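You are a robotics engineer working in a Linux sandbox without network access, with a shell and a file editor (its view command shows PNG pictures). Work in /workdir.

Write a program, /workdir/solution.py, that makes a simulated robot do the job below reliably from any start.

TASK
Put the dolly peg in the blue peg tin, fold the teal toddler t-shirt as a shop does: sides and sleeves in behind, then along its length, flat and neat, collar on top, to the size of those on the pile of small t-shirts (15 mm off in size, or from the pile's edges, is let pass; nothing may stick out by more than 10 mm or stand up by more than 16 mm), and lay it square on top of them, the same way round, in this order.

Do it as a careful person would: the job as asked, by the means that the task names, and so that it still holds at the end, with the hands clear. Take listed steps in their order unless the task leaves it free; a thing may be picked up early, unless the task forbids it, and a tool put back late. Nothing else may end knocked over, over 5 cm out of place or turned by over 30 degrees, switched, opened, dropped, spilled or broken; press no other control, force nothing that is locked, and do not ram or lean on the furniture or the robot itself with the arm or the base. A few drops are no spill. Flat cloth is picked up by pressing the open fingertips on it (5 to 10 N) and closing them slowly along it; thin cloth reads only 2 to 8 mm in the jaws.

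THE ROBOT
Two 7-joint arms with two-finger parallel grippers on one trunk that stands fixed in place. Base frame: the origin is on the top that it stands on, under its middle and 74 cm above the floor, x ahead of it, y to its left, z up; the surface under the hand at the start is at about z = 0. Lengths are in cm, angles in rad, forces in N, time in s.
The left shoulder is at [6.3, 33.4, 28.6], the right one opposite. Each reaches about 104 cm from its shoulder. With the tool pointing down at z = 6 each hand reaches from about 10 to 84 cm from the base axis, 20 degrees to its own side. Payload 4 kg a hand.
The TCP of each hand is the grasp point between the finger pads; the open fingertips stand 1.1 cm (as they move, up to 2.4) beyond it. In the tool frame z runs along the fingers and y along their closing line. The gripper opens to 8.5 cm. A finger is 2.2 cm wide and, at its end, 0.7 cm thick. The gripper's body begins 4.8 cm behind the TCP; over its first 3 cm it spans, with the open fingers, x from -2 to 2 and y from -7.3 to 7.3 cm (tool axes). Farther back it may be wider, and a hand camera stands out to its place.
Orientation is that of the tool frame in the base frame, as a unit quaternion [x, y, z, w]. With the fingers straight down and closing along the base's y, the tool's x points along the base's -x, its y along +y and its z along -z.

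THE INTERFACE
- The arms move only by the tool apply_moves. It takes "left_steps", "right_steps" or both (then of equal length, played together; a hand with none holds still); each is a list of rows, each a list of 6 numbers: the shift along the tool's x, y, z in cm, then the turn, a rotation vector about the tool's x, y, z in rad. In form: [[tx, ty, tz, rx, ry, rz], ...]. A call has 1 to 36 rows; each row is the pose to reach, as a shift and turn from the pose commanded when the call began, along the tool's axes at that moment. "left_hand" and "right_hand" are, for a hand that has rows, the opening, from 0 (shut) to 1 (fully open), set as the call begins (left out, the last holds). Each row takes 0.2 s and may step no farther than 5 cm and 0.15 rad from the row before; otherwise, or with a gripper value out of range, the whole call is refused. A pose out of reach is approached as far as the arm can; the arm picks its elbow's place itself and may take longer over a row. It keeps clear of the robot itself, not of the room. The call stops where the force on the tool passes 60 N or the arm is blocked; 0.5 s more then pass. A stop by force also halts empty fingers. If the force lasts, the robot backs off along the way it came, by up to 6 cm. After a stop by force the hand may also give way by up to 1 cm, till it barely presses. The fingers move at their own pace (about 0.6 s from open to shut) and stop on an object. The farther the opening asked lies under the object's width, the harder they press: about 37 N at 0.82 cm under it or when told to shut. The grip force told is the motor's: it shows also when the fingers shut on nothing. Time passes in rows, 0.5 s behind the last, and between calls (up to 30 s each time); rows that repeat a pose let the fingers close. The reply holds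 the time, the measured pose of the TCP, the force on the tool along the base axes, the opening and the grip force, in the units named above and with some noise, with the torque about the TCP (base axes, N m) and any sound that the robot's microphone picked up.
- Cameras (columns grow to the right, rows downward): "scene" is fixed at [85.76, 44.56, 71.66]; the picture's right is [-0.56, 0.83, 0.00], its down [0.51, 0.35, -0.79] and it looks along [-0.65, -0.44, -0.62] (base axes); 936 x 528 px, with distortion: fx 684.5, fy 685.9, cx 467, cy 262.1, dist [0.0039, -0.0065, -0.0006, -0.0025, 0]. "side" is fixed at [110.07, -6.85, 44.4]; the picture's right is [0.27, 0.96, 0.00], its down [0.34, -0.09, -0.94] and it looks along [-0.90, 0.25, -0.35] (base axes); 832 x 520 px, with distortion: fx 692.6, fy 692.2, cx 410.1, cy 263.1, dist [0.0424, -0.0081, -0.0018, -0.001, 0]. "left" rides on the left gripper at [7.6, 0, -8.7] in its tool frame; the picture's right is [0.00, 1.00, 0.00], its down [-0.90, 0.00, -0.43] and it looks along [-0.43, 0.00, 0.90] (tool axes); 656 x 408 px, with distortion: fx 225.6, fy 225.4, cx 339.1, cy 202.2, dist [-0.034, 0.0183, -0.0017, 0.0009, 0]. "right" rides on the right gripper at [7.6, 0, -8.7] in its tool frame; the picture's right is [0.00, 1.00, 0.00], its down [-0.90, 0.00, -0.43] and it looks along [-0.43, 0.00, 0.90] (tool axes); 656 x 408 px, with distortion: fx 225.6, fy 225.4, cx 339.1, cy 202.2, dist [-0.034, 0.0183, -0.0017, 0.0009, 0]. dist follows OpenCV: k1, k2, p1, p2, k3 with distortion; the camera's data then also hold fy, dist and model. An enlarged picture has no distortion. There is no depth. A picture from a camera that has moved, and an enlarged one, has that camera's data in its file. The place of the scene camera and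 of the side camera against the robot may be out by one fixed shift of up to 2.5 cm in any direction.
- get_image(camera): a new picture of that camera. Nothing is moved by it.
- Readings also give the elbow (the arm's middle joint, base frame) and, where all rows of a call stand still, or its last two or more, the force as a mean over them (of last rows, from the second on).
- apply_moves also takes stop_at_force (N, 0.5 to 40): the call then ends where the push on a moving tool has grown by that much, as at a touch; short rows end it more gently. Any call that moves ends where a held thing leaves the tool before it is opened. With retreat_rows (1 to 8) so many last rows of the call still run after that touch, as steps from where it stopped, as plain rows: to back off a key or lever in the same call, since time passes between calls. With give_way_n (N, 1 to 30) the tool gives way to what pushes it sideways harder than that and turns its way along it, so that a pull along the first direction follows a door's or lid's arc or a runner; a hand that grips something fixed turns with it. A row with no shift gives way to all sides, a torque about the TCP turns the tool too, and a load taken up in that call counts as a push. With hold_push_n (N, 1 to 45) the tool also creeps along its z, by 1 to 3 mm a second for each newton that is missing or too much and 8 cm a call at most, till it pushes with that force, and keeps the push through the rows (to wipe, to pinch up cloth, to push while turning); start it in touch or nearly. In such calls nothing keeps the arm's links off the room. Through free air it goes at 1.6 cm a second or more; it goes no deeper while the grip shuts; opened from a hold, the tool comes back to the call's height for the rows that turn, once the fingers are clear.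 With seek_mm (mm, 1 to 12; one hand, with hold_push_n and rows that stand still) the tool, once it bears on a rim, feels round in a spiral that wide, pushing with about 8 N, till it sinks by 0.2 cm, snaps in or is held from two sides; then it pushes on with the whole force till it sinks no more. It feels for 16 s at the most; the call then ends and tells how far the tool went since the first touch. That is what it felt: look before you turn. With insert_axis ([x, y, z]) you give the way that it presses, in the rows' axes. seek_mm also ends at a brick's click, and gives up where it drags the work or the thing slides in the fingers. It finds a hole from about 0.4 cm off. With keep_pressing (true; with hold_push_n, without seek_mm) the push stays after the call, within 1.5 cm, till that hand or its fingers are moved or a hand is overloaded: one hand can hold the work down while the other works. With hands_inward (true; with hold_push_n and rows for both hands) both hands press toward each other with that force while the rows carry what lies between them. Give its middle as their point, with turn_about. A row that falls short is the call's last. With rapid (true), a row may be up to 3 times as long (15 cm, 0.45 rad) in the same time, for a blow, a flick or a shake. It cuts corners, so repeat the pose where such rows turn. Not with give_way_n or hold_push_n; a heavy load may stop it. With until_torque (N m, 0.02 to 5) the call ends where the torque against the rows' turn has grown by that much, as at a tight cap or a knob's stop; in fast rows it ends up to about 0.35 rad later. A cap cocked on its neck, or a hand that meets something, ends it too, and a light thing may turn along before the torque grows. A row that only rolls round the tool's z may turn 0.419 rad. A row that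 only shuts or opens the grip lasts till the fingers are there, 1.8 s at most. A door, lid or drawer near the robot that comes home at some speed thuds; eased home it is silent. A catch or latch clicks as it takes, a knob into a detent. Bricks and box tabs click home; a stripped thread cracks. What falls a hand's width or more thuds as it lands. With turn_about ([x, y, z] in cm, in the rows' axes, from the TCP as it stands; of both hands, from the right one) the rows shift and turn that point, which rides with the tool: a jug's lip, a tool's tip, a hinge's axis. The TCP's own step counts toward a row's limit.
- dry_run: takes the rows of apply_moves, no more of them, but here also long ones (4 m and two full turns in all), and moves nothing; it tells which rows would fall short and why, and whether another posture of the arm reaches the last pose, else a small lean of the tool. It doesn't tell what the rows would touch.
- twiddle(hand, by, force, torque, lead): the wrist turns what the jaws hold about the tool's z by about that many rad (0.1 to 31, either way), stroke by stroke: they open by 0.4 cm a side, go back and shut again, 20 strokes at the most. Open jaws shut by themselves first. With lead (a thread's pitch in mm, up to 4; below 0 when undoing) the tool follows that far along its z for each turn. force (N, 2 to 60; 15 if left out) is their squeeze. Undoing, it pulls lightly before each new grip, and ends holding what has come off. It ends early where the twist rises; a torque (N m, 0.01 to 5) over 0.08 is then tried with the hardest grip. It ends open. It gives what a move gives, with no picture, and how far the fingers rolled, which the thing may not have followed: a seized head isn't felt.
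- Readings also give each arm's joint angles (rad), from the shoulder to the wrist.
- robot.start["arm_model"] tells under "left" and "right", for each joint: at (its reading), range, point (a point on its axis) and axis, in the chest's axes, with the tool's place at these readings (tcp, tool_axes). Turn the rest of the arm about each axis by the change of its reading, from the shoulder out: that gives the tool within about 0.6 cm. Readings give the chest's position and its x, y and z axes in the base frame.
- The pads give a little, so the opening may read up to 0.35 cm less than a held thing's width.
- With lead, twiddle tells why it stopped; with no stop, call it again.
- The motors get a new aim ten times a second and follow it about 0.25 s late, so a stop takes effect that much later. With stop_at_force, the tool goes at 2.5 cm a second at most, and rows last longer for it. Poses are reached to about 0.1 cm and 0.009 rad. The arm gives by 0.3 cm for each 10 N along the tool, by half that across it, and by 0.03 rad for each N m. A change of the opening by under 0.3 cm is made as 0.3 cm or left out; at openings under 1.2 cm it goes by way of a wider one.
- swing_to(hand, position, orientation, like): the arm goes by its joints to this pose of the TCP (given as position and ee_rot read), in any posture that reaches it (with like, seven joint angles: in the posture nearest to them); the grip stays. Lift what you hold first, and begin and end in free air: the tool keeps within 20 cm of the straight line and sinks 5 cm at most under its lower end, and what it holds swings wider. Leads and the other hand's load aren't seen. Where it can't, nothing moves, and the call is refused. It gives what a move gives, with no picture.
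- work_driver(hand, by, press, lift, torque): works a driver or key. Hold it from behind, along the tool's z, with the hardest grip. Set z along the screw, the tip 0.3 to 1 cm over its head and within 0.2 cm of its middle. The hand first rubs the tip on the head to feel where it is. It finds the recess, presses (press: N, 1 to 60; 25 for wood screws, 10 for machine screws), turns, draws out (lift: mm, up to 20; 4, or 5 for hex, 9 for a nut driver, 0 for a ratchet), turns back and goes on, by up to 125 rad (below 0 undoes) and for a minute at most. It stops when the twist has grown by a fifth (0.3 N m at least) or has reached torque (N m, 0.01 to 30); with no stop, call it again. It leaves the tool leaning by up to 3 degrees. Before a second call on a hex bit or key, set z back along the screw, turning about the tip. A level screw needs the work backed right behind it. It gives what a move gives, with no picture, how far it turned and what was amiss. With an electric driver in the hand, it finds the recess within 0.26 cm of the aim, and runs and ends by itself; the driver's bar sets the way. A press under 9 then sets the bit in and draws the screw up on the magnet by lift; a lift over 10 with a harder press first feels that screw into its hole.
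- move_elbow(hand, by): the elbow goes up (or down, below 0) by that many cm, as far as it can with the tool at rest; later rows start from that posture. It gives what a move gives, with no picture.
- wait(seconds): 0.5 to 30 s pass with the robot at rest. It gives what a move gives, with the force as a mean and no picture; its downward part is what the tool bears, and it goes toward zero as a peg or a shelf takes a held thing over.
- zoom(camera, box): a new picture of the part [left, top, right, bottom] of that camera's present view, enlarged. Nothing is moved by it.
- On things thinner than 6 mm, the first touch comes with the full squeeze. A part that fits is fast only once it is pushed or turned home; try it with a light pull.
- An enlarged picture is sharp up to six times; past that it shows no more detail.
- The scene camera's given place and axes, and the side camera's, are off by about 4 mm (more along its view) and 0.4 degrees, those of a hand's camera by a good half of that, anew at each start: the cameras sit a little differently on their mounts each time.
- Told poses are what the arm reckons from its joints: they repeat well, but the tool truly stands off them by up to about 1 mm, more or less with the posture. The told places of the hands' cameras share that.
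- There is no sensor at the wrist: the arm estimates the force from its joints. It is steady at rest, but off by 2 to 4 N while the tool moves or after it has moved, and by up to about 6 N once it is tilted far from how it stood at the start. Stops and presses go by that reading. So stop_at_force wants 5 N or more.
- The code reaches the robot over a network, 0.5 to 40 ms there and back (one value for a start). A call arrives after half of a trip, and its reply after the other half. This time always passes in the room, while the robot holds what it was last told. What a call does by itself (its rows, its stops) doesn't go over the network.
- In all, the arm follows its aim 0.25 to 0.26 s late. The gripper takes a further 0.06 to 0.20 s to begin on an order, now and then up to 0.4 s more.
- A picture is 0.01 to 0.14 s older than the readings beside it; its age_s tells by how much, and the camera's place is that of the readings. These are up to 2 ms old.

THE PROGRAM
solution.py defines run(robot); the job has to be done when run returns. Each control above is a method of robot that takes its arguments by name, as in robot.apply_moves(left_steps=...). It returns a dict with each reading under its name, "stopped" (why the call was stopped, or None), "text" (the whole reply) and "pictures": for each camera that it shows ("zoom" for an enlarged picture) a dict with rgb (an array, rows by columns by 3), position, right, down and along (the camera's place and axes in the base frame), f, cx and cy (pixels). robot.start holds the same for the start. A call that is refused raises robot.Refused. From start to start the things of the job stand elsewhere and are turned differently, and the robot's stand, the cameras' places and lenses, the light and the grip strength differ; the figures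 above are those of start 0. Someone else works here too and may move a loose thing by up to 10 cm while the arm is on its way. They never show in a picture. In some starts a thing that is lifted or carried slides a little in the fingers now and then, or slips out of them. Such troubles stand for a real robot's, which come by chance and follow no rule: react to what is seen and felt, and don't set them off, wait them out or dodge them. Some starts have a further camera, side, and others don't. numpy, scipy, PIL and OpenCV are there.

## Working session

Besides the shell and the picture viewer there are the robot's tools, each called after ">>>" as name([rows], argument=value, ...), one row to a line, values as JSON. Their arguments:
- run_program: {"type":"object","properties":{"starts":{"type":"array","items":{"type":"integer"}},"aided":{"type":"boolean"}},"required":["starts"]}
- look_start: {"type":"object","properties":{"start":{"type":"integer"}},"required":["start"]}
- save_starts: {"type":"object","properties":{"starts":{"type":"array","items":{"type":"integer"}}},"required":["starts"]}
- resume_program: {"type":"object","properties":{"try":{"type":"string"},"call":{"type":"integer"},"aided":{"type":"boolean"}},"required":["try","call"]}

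Start 0 reads:
time: 0.0
left_position: [44.81, 38.09, 26.89]
left_ee_rot: [0.001, 1.0, 0.0, 0.001]
left_ft_force: [0.0, 0.0, 0.0]
left_moment: [0.0, 0.0, 0.0]
left_width: 8.51
left_gripper_force: 0.1
left_joint angles: [0.702, 0.372, 1.148, 1.738, -0.354, 1.262, -2.609]
left_elbow: [18.71, 23.5, 67.6]
right_position: [44.65, -11.05, 32.75]
right_ee_rot: [0.0, 1.0, 0.0, 0.0]
right_ft_force: [0.0, 0.0, 0.0]
right_moment: [0.0, 0.0, 0.0]
right_width: 8.51
right_gripper_force: 0.0
right_joint angles: [0.195, 0.363, -0.473, 1.388, 0.166, 1.429, 2.477]
right_elbow: [20.51, -30.83, 68.0]
chest position: [0.01, -0.0, 28.58]
chest axes: [[1.0, -0.0002, 0.0], [0.0002, 1.0, 0.0], [0.0, 0.0, 1.0]]
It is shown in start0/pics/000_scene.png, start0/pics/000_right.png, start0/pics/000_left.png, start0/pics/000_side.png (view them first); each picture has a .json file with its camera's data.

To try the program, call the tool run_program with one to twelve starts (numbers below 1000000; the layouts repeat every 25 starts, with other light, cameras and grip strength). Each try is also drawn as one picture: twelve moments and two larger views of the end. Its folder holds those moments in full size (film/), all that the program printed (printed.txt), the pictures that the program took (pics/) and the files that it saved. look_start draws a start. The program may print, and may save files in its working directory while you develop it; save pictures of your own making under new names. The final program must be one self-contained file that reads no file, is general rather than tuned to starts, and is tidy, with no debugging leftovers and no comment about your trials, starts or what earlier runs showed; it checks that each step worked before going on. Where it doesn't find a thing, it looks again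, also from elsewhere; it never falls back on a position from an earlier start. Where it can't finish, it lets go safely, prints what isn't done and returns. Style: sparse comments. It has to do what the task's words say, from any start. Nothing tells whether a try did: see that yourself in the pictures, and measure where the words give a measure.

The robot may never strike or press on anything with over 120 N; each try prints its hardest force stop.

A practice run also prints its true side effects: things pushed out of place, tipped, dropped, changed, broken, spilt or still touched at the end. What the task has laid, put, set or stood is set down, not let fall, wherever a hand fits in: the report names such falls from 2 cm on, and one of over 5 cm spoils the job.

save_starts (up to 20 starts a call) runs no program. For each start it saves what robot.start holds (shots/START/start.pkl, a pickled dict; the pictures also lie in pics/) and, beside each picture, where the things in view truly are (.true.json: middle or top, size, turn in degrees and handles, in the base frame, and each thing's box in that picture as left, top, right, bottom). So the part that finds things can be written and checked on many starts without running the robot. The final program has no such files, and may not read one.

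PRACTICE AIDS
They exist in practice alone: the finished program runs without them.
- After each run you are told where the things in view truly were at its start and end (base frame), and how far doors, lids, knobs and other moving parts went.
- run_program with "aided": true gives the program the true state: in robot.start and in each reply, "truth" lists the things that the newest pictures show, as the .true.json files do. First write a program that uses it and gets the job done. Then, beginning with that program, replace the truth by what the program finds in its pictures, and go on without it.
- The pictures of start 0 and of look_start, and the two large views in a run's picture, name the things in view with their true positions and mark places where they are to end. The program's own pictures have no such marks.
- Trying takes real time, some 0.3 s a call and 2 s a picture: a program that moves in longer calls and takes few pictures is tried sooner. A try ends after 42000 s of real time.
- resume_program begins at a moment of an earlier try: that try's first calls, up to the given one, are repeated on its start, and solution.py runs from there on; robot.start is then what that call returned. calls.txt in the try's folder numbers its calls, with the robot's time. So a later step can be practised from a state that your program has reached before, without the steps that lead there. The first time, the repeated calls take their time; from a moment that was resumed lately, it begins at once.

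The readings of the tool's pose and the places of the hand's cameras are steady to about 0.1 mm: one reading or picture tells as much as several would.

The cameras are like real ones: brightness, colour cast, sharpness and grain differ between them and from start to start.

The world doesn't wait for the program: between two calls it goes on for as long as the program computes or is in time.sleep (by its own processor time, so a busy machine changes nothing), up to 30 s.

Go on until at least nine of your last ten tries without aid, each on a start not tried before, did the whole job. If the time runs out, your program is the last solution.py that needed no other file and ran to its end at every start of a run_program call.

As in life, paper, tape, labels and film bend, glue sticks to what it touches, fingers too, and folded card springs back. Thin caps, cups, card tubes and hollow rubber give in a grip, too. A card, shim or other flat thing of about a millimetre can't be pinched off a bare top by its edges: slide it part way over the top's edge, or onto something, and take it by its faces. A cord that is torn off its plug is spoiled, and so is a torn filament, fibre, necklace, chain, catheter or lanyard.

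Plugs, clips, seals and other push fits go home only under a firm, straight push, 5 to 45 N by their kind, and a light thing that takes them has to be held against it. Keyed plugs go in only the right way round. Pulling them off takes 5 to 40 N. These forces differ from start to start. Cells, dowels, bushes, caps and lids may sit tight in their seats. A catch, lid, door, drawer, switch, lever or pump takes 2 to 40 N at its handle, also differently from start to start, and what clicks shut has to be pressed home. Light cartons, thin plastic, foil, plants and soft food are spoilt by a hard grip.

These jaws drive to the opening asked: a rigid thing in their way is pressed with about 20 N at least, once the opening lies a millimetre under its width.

```bash
cd /workdir; ls -laR . | head -50; cat start0/pics/*.json; nproc; free -g; python3 -c "import numpy, scipy, cv2, PIL; print(numpy.__version__, scipy.__version__, cv2.__version__, PIL.__version__)"
```

```text
.:
total 16
drwxr-xr-x  4 agent agent 4096 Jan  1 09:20 .
drwxr-xr-x 22 root  root  4096 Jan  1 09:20 ..
drwxr-xr-x  2 agent agent 4096 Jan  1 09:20 pics
drwxr-xr-x  3 agent agent 4096 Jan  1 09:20 start0

./pics:
total 8
drwxr-xr-x 2 agent agent 4096 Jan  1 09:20 .
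drwxr-xr-x 4 agent agent 4096 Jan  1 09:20 ..

./start0:
total 12
drwxr-xr-x 3 agent agent 4096 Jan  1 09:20 .
drwxr-xr-x 4 agent agent 4096 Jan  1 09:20 ..
drwxr-xr-x 2 agent agent 4096 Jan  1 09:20 pics

./start0/pics:
total 2016
drwxr-xr-x 2 agent agent   4096 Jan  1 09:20 .
drwxr-xr-x 3 agent agent   4096 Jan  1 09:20 ..
-rw-r--r-- 1 agent agent    270 Jan  1  1970 000_left.json
-rw-r--r-- 1 agent agent 350202 Jan  1  1970 000_left.png
-rw-r--r-- 1 agent agent    271 Jan  1  1970 000_right.json
-rw-r--r-- 1 agent agent 394577 Jan  1  1970 000_right.png
-rw-r--r-- 1 agent agent    275 Jan  1  1970 000_scene.json
-rw-r--r-- 1 agent agent 698137 Jan  1  1970 000_scene.png
-rw-r--r-- 1 agent agent    273 Jan  1  1970 000_side.json
-rw-r--r-- 1 agent agent 587478 Jan  1  1970 000_side.png
{"position": [37.26, 38.14, 35.44], "right": [0.0016, 1.0, -0.0001], "down": [0.9022, -0.0014, 0.4315], "along": [0.4315, -0.0008, -0.9022], "f": 225.6, "cx": 339.1, "cy": 202.2, "fy": 225.4, "dist": [-0.034, 0.0183, -0.0017, 0.0009, 0], "model": "radial", "age_s": 0.1}{"position": [36.98, -11.1, 41.39], "right": [0.0001, 1.0, -0.0014], "down": [0.9024, 0.0005, 0.4309], "along": [0.4309, -0.0013, -0.9024], "f": 225.6, "cx": 339.1, "cy": 202.2, "fy": 225.4, "dist": [-0.034, 0.0183, -0.0017, 0.0009, 0], "model": "radial", "age_s": 0.121}{"position": [85.76, 44.56, 71.66], "right": [-0.5608, 0.8279, 0.0], "down": [0.5121, 0.3469, -0.7858], "along": [-0.6506, -0.4407, -0.6185], "f": 684.5, "cx": 467.0, "cy": 262.1, "fy": 685.9, "dist": [0.0039, -0.0065, -0.0006, -0.0025, 0], "model": "radial", "age_s": 0.105}{"position": [110.07, -6.85, 44.4], "right": [0.2657, 0.9641, 0.0], "down": [0.3383, -0.0932, -0.9364], "along": [-0.9028, 0.2488, -0.3509], "f": 692.6, "cx": 410.1, "cy": 263.1, "fy": 692.2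, "dist": [0.0424, -0.0081, -0.0018, -0.001, 0], "model": "radial", "age_s": 0.104}2
               total        used        free      shared  buff/cache   available
Mem:               3           0           3           0           0           3
Swap:              0           0           0
2.3.5 1.16.1 4.12.0 12.3.0
```

View /workdir/start0/pics/000_scene.png

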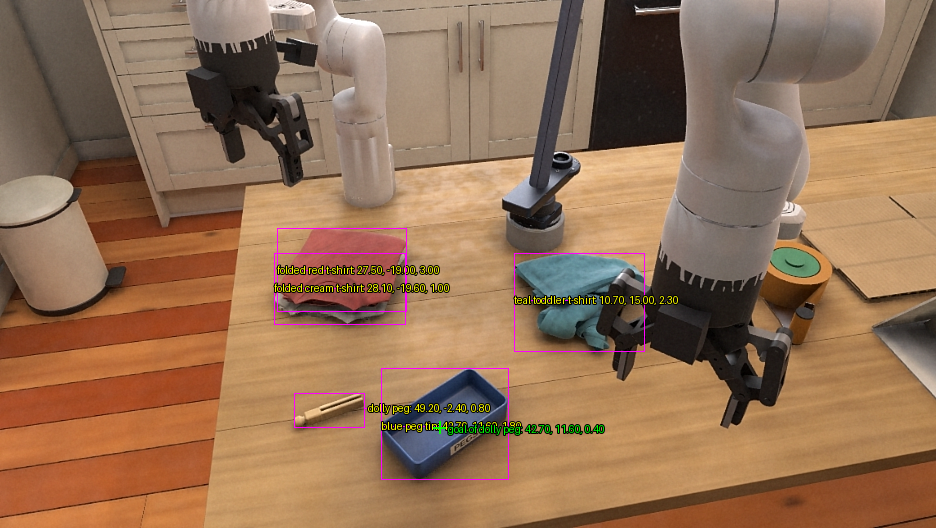

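View /workdir/start0/pics/000_right.png

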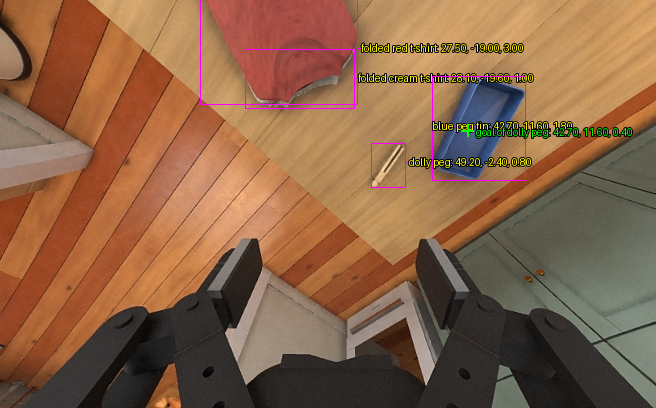

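View /workdir/start0/pics/000_left.png

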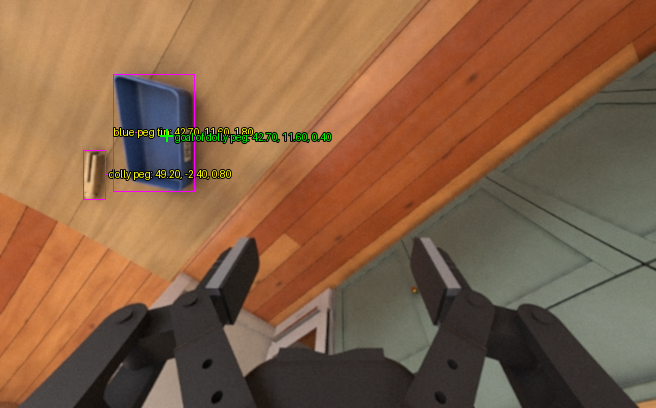

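View /workdir/start0/pics/000_side.png

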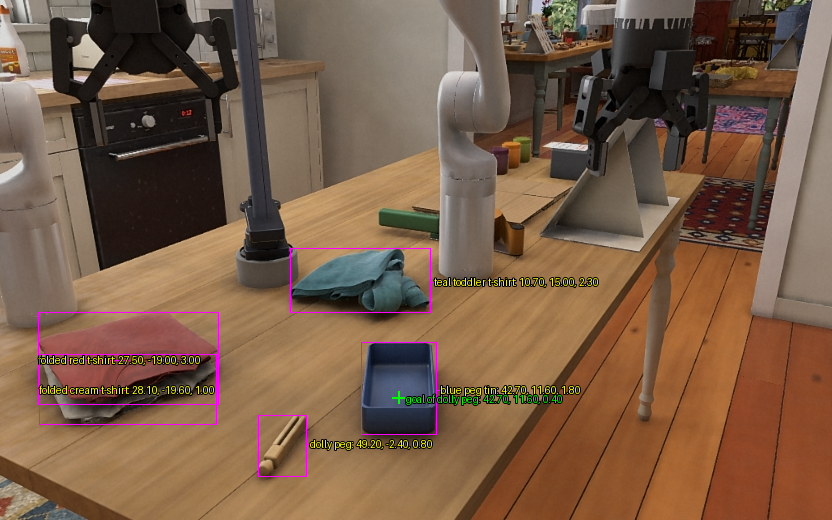

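>>> save_starts(starts=[0,1,2,3,4,5,6,7,8,9,10,11,12,13,14,15,16,17,18,19])

```text
shots/0: start.pkl, pics/000_scene.true.json, pics/000_right.true.json, pics/000_left.true.json, pics/000_side.true.json
shots/1: start.pkl, pics/000_scene.true.json, pics/000_right.true.json, pics/000_left.true.json, pics/000_side.true.json
shots/2: start.pkl, pics/000_scene.true.json, pics/000_right.true.json, pics/000_left.true.json, pics/000_side.true.json
shots/3: start.pkl, pics/000_scene.true.json, pics/000_right.true.json, pics/000_left.true.json, pics/000_side.true.json
shots/4: start.pkl, pics/000_scene.true.json, pics/000_right.true.json, pics/000_left.true.json, pics/000_side.true.json
shots/5: start.pkl, pics/000_scene.true.json, pics/000_right.true.json, pics/000_left.true.json, pics/000_side.true.json
shots/6: start.pkl, pics/000_scene.true.json, pics/000_right.true.json, pics/000_left.true.json, pics/000_side.true.json
shots/7: start.pkl, pics/000_scene.true.json, pics/000_right.true.json, pics/000_left.true.json, pics/000_side.true.json
shots/8: start.pkl, pics/000_scene.true.json, pics/000_right.true.json, pics/000_left.true.json, pics/000_side.true.json
shots/9: start.pkl, pics/000_scene.true.json, pics/000_right.true.json, pics/000_left.true.json, pics/000_side.true.json
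shots/10: start.pkl, pics/000_scene.true.json, pics/000_right.true.json, pics/000_left.true.json, pics/000_side.true.json
shots/11: start.pkl, pics/000_scene.true.json, pics/000_right.true.json, pics/000_left.true.json, pics/000_side.true.json
shots/12: start.pkl, pics/000_scene.true.json, pics/000_right.true.json, pics/000_left.true.json, pics/000_side.true.json
shots/13: start.pkl, pics/000_scene.true.json, pics/000_right.true.json, pics/000_left.true.json, pics/000_side.true.json
shots/14: start.pkl, pics/000_scene.true.json, pics/000_right.true.json, pics/000_left.true.json, pics/000_side.true.json
shots/15: start.pkl, pics/000_scene.true.json, pics/000_right.true.json, pics/000_left.true.json, pics/000_side.true.json
shots/16: start.pkl, pics/000_scene.true.json, pics/000_right.true.json, pics/000_left.true.json, pics/000_side.true.json
shots/17: start.pkl, pics/000_scene.true.json, pics/000_right.true.json, pics/000_left.true.json, pics/000_side.true.json
shots/18: start.pkl, pics/000_scene.true.json, pics/000_right.true.json, pics/000_left.true.json, pics/000_side.true.json
shots/19: start.pkl, pics/000_scene.true.json, pics/000_right.true.json, pics/000_left.true.json, pics/000_side.true.json
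```

>>> save_starts(starts=[20,21,22,23,24])

```text
shots/20: start.pkl, pics/000_scene.true.json, pics/000_right.true.json, pics/000_left.true.json, pics/000_side.true.json
shots/21: start.pkl, pics/000_scene.true.json, pics/000_right.true.json, pics/000_left.true.json, pics/000_side.true.json
shots/22: start.pkl, pics/000_scene.true.json, pics/000_right.true.json, pics/000_left.true.json, pics/000_side.true.json
shots/23: start.pkl, pics/000_scene.true.json, pics/000_right.true.json, pics/000_left.true.json, pics/000_side.true.json
shots/24: start.pkl, pics/000_scene.true.json, pics/000_right.true.json, pics/000_left.true.json, pics/000_side.true.json
```

```bash
cd /workdir; ls shots/0 shots/0/pics; cat shots/0/pics/000_scene.true.json; echo; python3 -c "
import pickle
d=pickle.load(open('shots/0/start.pkl','rb'))
for k,v in d.items():
    if k=='pictures':
        for c,p in v.items(): print(c,{a:(b if a!='rgb' else b.shape) for a,b in p.items()})
    else: print(k,repr(v))
"; pip list 2>/dev/null; which gcc g++ cc clang
```

```text
shots/0:
pics
start.pkl

shots/0/pics:
000_left.json
000_left.png
000_left.true.json
000_right.json
000_right.png
000_right.true.json
000_scene.json
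000_scene.png
000_scene.true.json
000_side.json
000_side.png
000_side.true.json
{"time_s": 0.0, "things": [{"name": "dolly peg", "centre": [49.2, -2.4, 0.8], "size": [9.0, 1.4, 1.5], "yaw": -30.0, "tilt": 0, "foot_top_z": [0.0, 1.5], "box": [294, 393, 364, 427]}, {"name": "peg tin", "top": [42.7, 11.6, 0.4], "size": [14.4, 7.4], "yaw": 165.0}, {"name": "teal toddler t-shirt", "centre": [10.7, 15.0, 2.3], "corners": [[17.8, 22.8, 0.2], [-0.7, 18.7, 0.5], [10.8, 2.5, 1.4], [22.0, 13.3, 2.4]], "top_z": 6.0, "own_corners": [[6.9, 6.7, 0.2], [15.8, 8.7, 1.5], [21.1, 14.0, 1.1], [0.6, 18.4, 0.1]], "lies_open": 0.24, "neck": [20.0, 21.4, 1.5], "box": [514, 253, 644, 351]}, {"name": "folded red t-shirt", "centre": [27.5, -19.0, 3.0], "size": [18.0, 19.9, 2.0], "yaw": -65.0, "tilt": 0, "foot_top_z": [2.0, 4.1], "box": [277, 228, 406, 311]}, {"name": "folded cream t-shirt", "centre": [28.1, -19.6, 1.0], "size": [18.0, 19.9, 2.0], "yaw": -68.0, "tilt": 0, "foot_top_z": [-0.2, 2.2], "box": [274, 253, 405, 324]}, {"name": "blue peg tin", "centre": [42.7, 11.6, 1.8], "size": [15.0, 8.0, 3.5], "yaw": 165.0, "tilt": 0, "foot_top_z": [0.0, 3.5], "box": [381, 368, 508, 479]}]}
stopped None
text 'time: 0.0\nleft_position: [44.81, 38.09, 26.89]\nleft_ee_rot: [0.001, 1.0, 0.0, 0.001]\nleft_ft_force: [0.0, 0.0, 0.0]\nleft_moment: [0.0, 0.0, 0.0]\nleft_width: 8.51\nleft_gripper_force: 0.1\nleft_joint angles: [0.702, 0.372, 1.148, 1.738, -0.354, 1.262, -2.609]\nleft_elbow: [18.71, 23.5, 67.6]\nright_position: [44.65, -11.05, 32.75]\nright_ee_rot: [0.0, 1.0, 0.0, 0.0]\nright_ft_force: [0.0, 0.0, 0.0]\nright_moment: [0.0, 0.0, 0.0]\nright_width: 8.51\nright_gripper_force: 0.0\nright_joint angles: [0.195, 0.363, -0.473, 1.388, 0.166, 1.429, 2.477]\nright_elbow: [20.51, -30.83, 68.0]\nchest position: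 [0.01, -0.0, 28.58]\nchest axes: [[1.0, -0.0002, 0.0], [0.0002, 1.0, 0.0], [0.0, 0.0, 1.0]]'
time 0.0
left_position [44.81, 38.09, 26.89]
left_ee_rot [0.001, 1.0, 0.0, 0.001]
left_ft_force [0.0, 0.0, 0.0]
left_moment [0.0, 0.0, 0.0]
left_width 8.51
left_gripper_force 0.1
left_joint angles [0.702, 0.372, 1.148, 1.738, -0.354, 1.262, -2.609]
left_elbow [18.71, 23.5, 67.6]
right_position [44.65, -11.05, 32.75]
right_ee_rot [0.0, 1.0, 0.0, 0.0]
right_ft_force [0.0, 0.0, 0.0]
right_moment [0.0, 0.0, 0.0]
right_width 8.51
right_gripper_force 0.0
right_joint angles [0.195, 0.363, -0.473, 1.388, 0.166, 1.429, 2.477]
right_elbow [20.51, -30.83, 68.0]
chest position [0.01, -0.0, 28.58]
chest axes [[1.0, -0.0002, 0.0], [0.0002, 1.0, 0.0], [0.0, 0.0, 1.0]]
scene {'position': array([85.76, 44.56, 71.66]), 'right': array([-0.5608,  0.8279,  0.    ]), 'down': array([ 0.5121,  0.3469, -0.7858]), 'along': array([-0.6506, -0.4407, -0.6185]), 'f': 684.5, 'cx': 467.0, 'cy': 262.1, 'fy': 685.9, 'dist': array([ 0.0039, -0.0065, -0.0006, -0.0025,  0.    ]), 'model': 'radial', 'age_s': 0.105, 'rgb': (528, 936, 3)}
right {'position': array([ 36.98, -11.1 ,  41.39]), 'right': array([ 1.0e-04,  1.0e+00, -1.4e-03]), 'down': array([9.024e-01, 5.000e-04, 4.309e-01]), 'along': array([ 0.4309, -0.0013, -0.9024]), 'f': 225.6, 'cx': 339.1, 'cy': 202.2, 'fy': 225.4, 'dist': array([-0.034 ,  0.0183, -0.0017,  0.0009,  0.    ]), 'model': 'radial', 'age_s': 0.121, 'rgb': (408, 656, 3)}
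left {'position': array([37.26, 38.14, 35.44]), 'right': array([ 1.6e-03,  1.0e+00, -1.0e-04]), 'down': array([ 0.9022, -0.0014,  0.4315]), 'along': array([ 4.315e-01, -8.000e-04, -9.022e-01]), 'f': 225.6, 'cx': 339.1, 'cy': 202.2, 'fy': 225.4, 'dist': array([-0.034 ,  0.0183, -0.0017,  0.0009,  0.    ]), 'model': 'radial', 'age_s': 0.1, 'rgb': (408, 656, 3)}
side {'position': array([110.07,  -6.85,  44.4 ]), 'right': array([0.2657, 0.9641, 0.    ]), 'down': array([ 0.3383, -0.0932, -0.9364]), 'along': array([-0.9028,  0.2488, -0.3509]), 'f': 692.6, 'cx': 410.1, 'cy': 263.1, 'fy': 692.2, 'dist': array([ 0.0424, -0.0081, -0.0018, -0.001 ,  0.    ]), 'model': 'radial', 'age_s': 0.104, 'rgb': (520, 832, 3)}
arm_model {'left': {'at': [0.70197, 0.37158, 1.14843, 1.73922, -0.355, 1.26205, -2.60874], 'range': [[-3.05433, 3.05433], [-2.19911, 2.19911], [-3.05433, 3.05433], [0.03491, 2.53073], [-3.05433, 3.05433], [-2.04204, 2.04204], [-3.05433, 3.05433]], 'point': [[6.0, 33.0, -12.83], [6.35, 33.41, 0.0], [12.59, 28.97, 19.61], [18.67, 23.48, 39.0], [36.04, 33.0, 32.47], [44.75, 38.1, 29.27], [44.78, 38.09, 12.52]], 'axis': [[0.0, 0.0, -1.0], [0.6458, 0.7635, 0.0], [0.2772, -0.2344, 0.9318], [-0.3843, 0.8618, 0.3311], [0.8217, 0.4828, -0.3029], [-0.5066, 0.8622, -0.0001], [0.001, 0.0004, -1.0]], 'slides': [False, False, False, False, False, False, False], 'tcp': [44.79, 38.09, -1.68], 'tool_axes': [[-1.0, 0.0016, -0.001], [0.0016, 1.0, 0.0004], [0.001, 0.0004, -1.0]]}, 'right': {'at': [0.1946, 0.3639, -0.47386, 1.38719, 0.16581, 1.42977, 2.47627], 'range': [[-3.05433, 3.05433], [-2.19911, 2.19911], [-3.05433, 3.05433], [0.03491, 2.53073], [-3.05433, 3.05433], [-2.04204, 2.04204], [-3.05433, 3.05433]], 'point': [[6.0, -33.0, -12.83], [6.1, -33.53, 0.0], [13.57, -32.7, 19.66], [20.54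, -30.75, 39.43], [36.4, -17.52, 36.6], [44.65, -11.03, 35.11], [44.65, -11.03, 18.36]], 'axis': [[0.0, 0.0, 1.0], [-0.1934, 0.9811, 0.0], [-0.3491, -0.0688, -0.9345], [-0.5905, 0.7906, 0.1624], [-0.7792, -0.6108, 0.1407], [-0.6171, 0.7869, -0.001], [-0.0006, 0.0009, 1.0]], 'slides': [False, False, False, False, False, False, False], 'tcp': [44.65, -11.05, 4.16], 'tool_axes': [[-1.0, 0.0003, -0.0006], [0.0003, 1.0, -0.0009], [0.0006, -0.0009, -1.0]]}}which: no gcc in (/usr/local/sbin:/usr/local/bin:/usr/sbin:/usr/bin:/sbin:/bin)
which: no g++ in (/usr/local/sbin:/usr/local/bin:/usr/sbin:/usr/bin:/sbin:/bin)
which: no cc in (/usr/local/sbin:/usr/local/bin:/usr/sbin:/usr/bin:/sbin:/bin)
which: no clang in (/usr/local/sbin:/usr/local/bin:/usr/sbin:/usr/bin:/sbin:/bin)
```

```bash
cd /workdir; mkdir -p dev v; cat > dev/mont.py <<'E'
import pickle,numpy as np,cv2
for g in range(0,25,6):
    ims=[]
    for s in range(g,min(g+6,25)):
        d=pickle.load(open(f'shots/{s}/start.pkl','rb'))
        im=d['pictures']['scene']['rgb'][:,:,::-1].copy()
        im=cv2.resize(im,(936,528))
        cv2.putText(im,str(s),(10,30),0,1,(0,255,255),2)
        ims.append(im)
    while len(ims)<6: ims.append(ims[0]*0)
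    cv2.imwrite(f'v/m{g}.jpg',np.vstack([np.hstack(ims[i:i+2]) for i in (0,2,4)]),[1,88])
E
python3 dev/mont.py
```

```text
(no output)
```

View /workdir/v/m0.jpg

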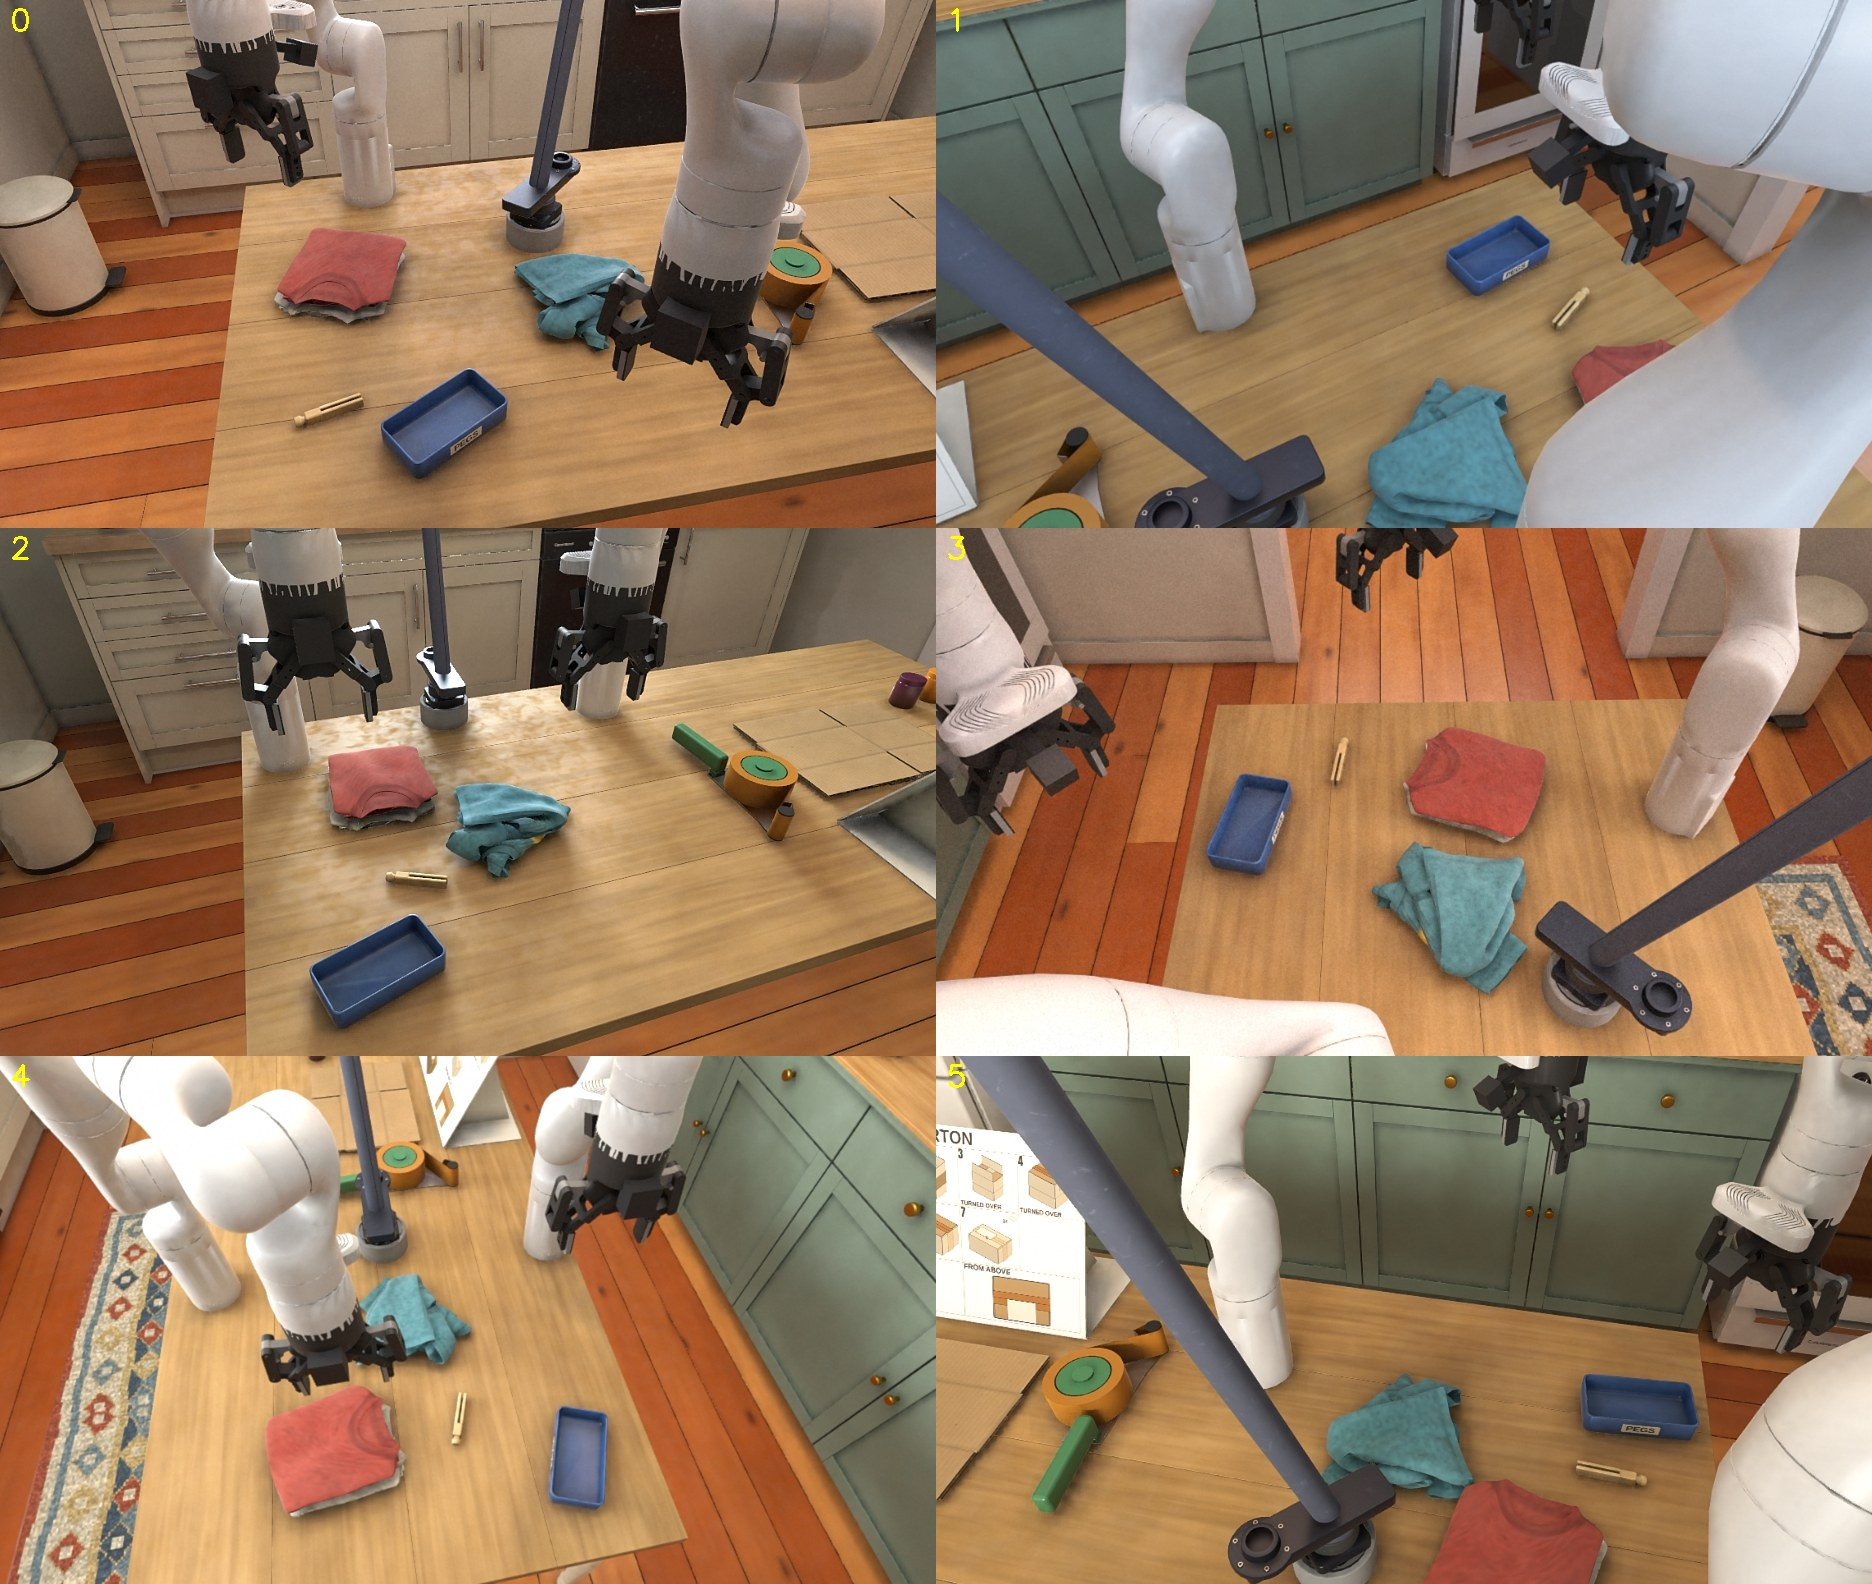

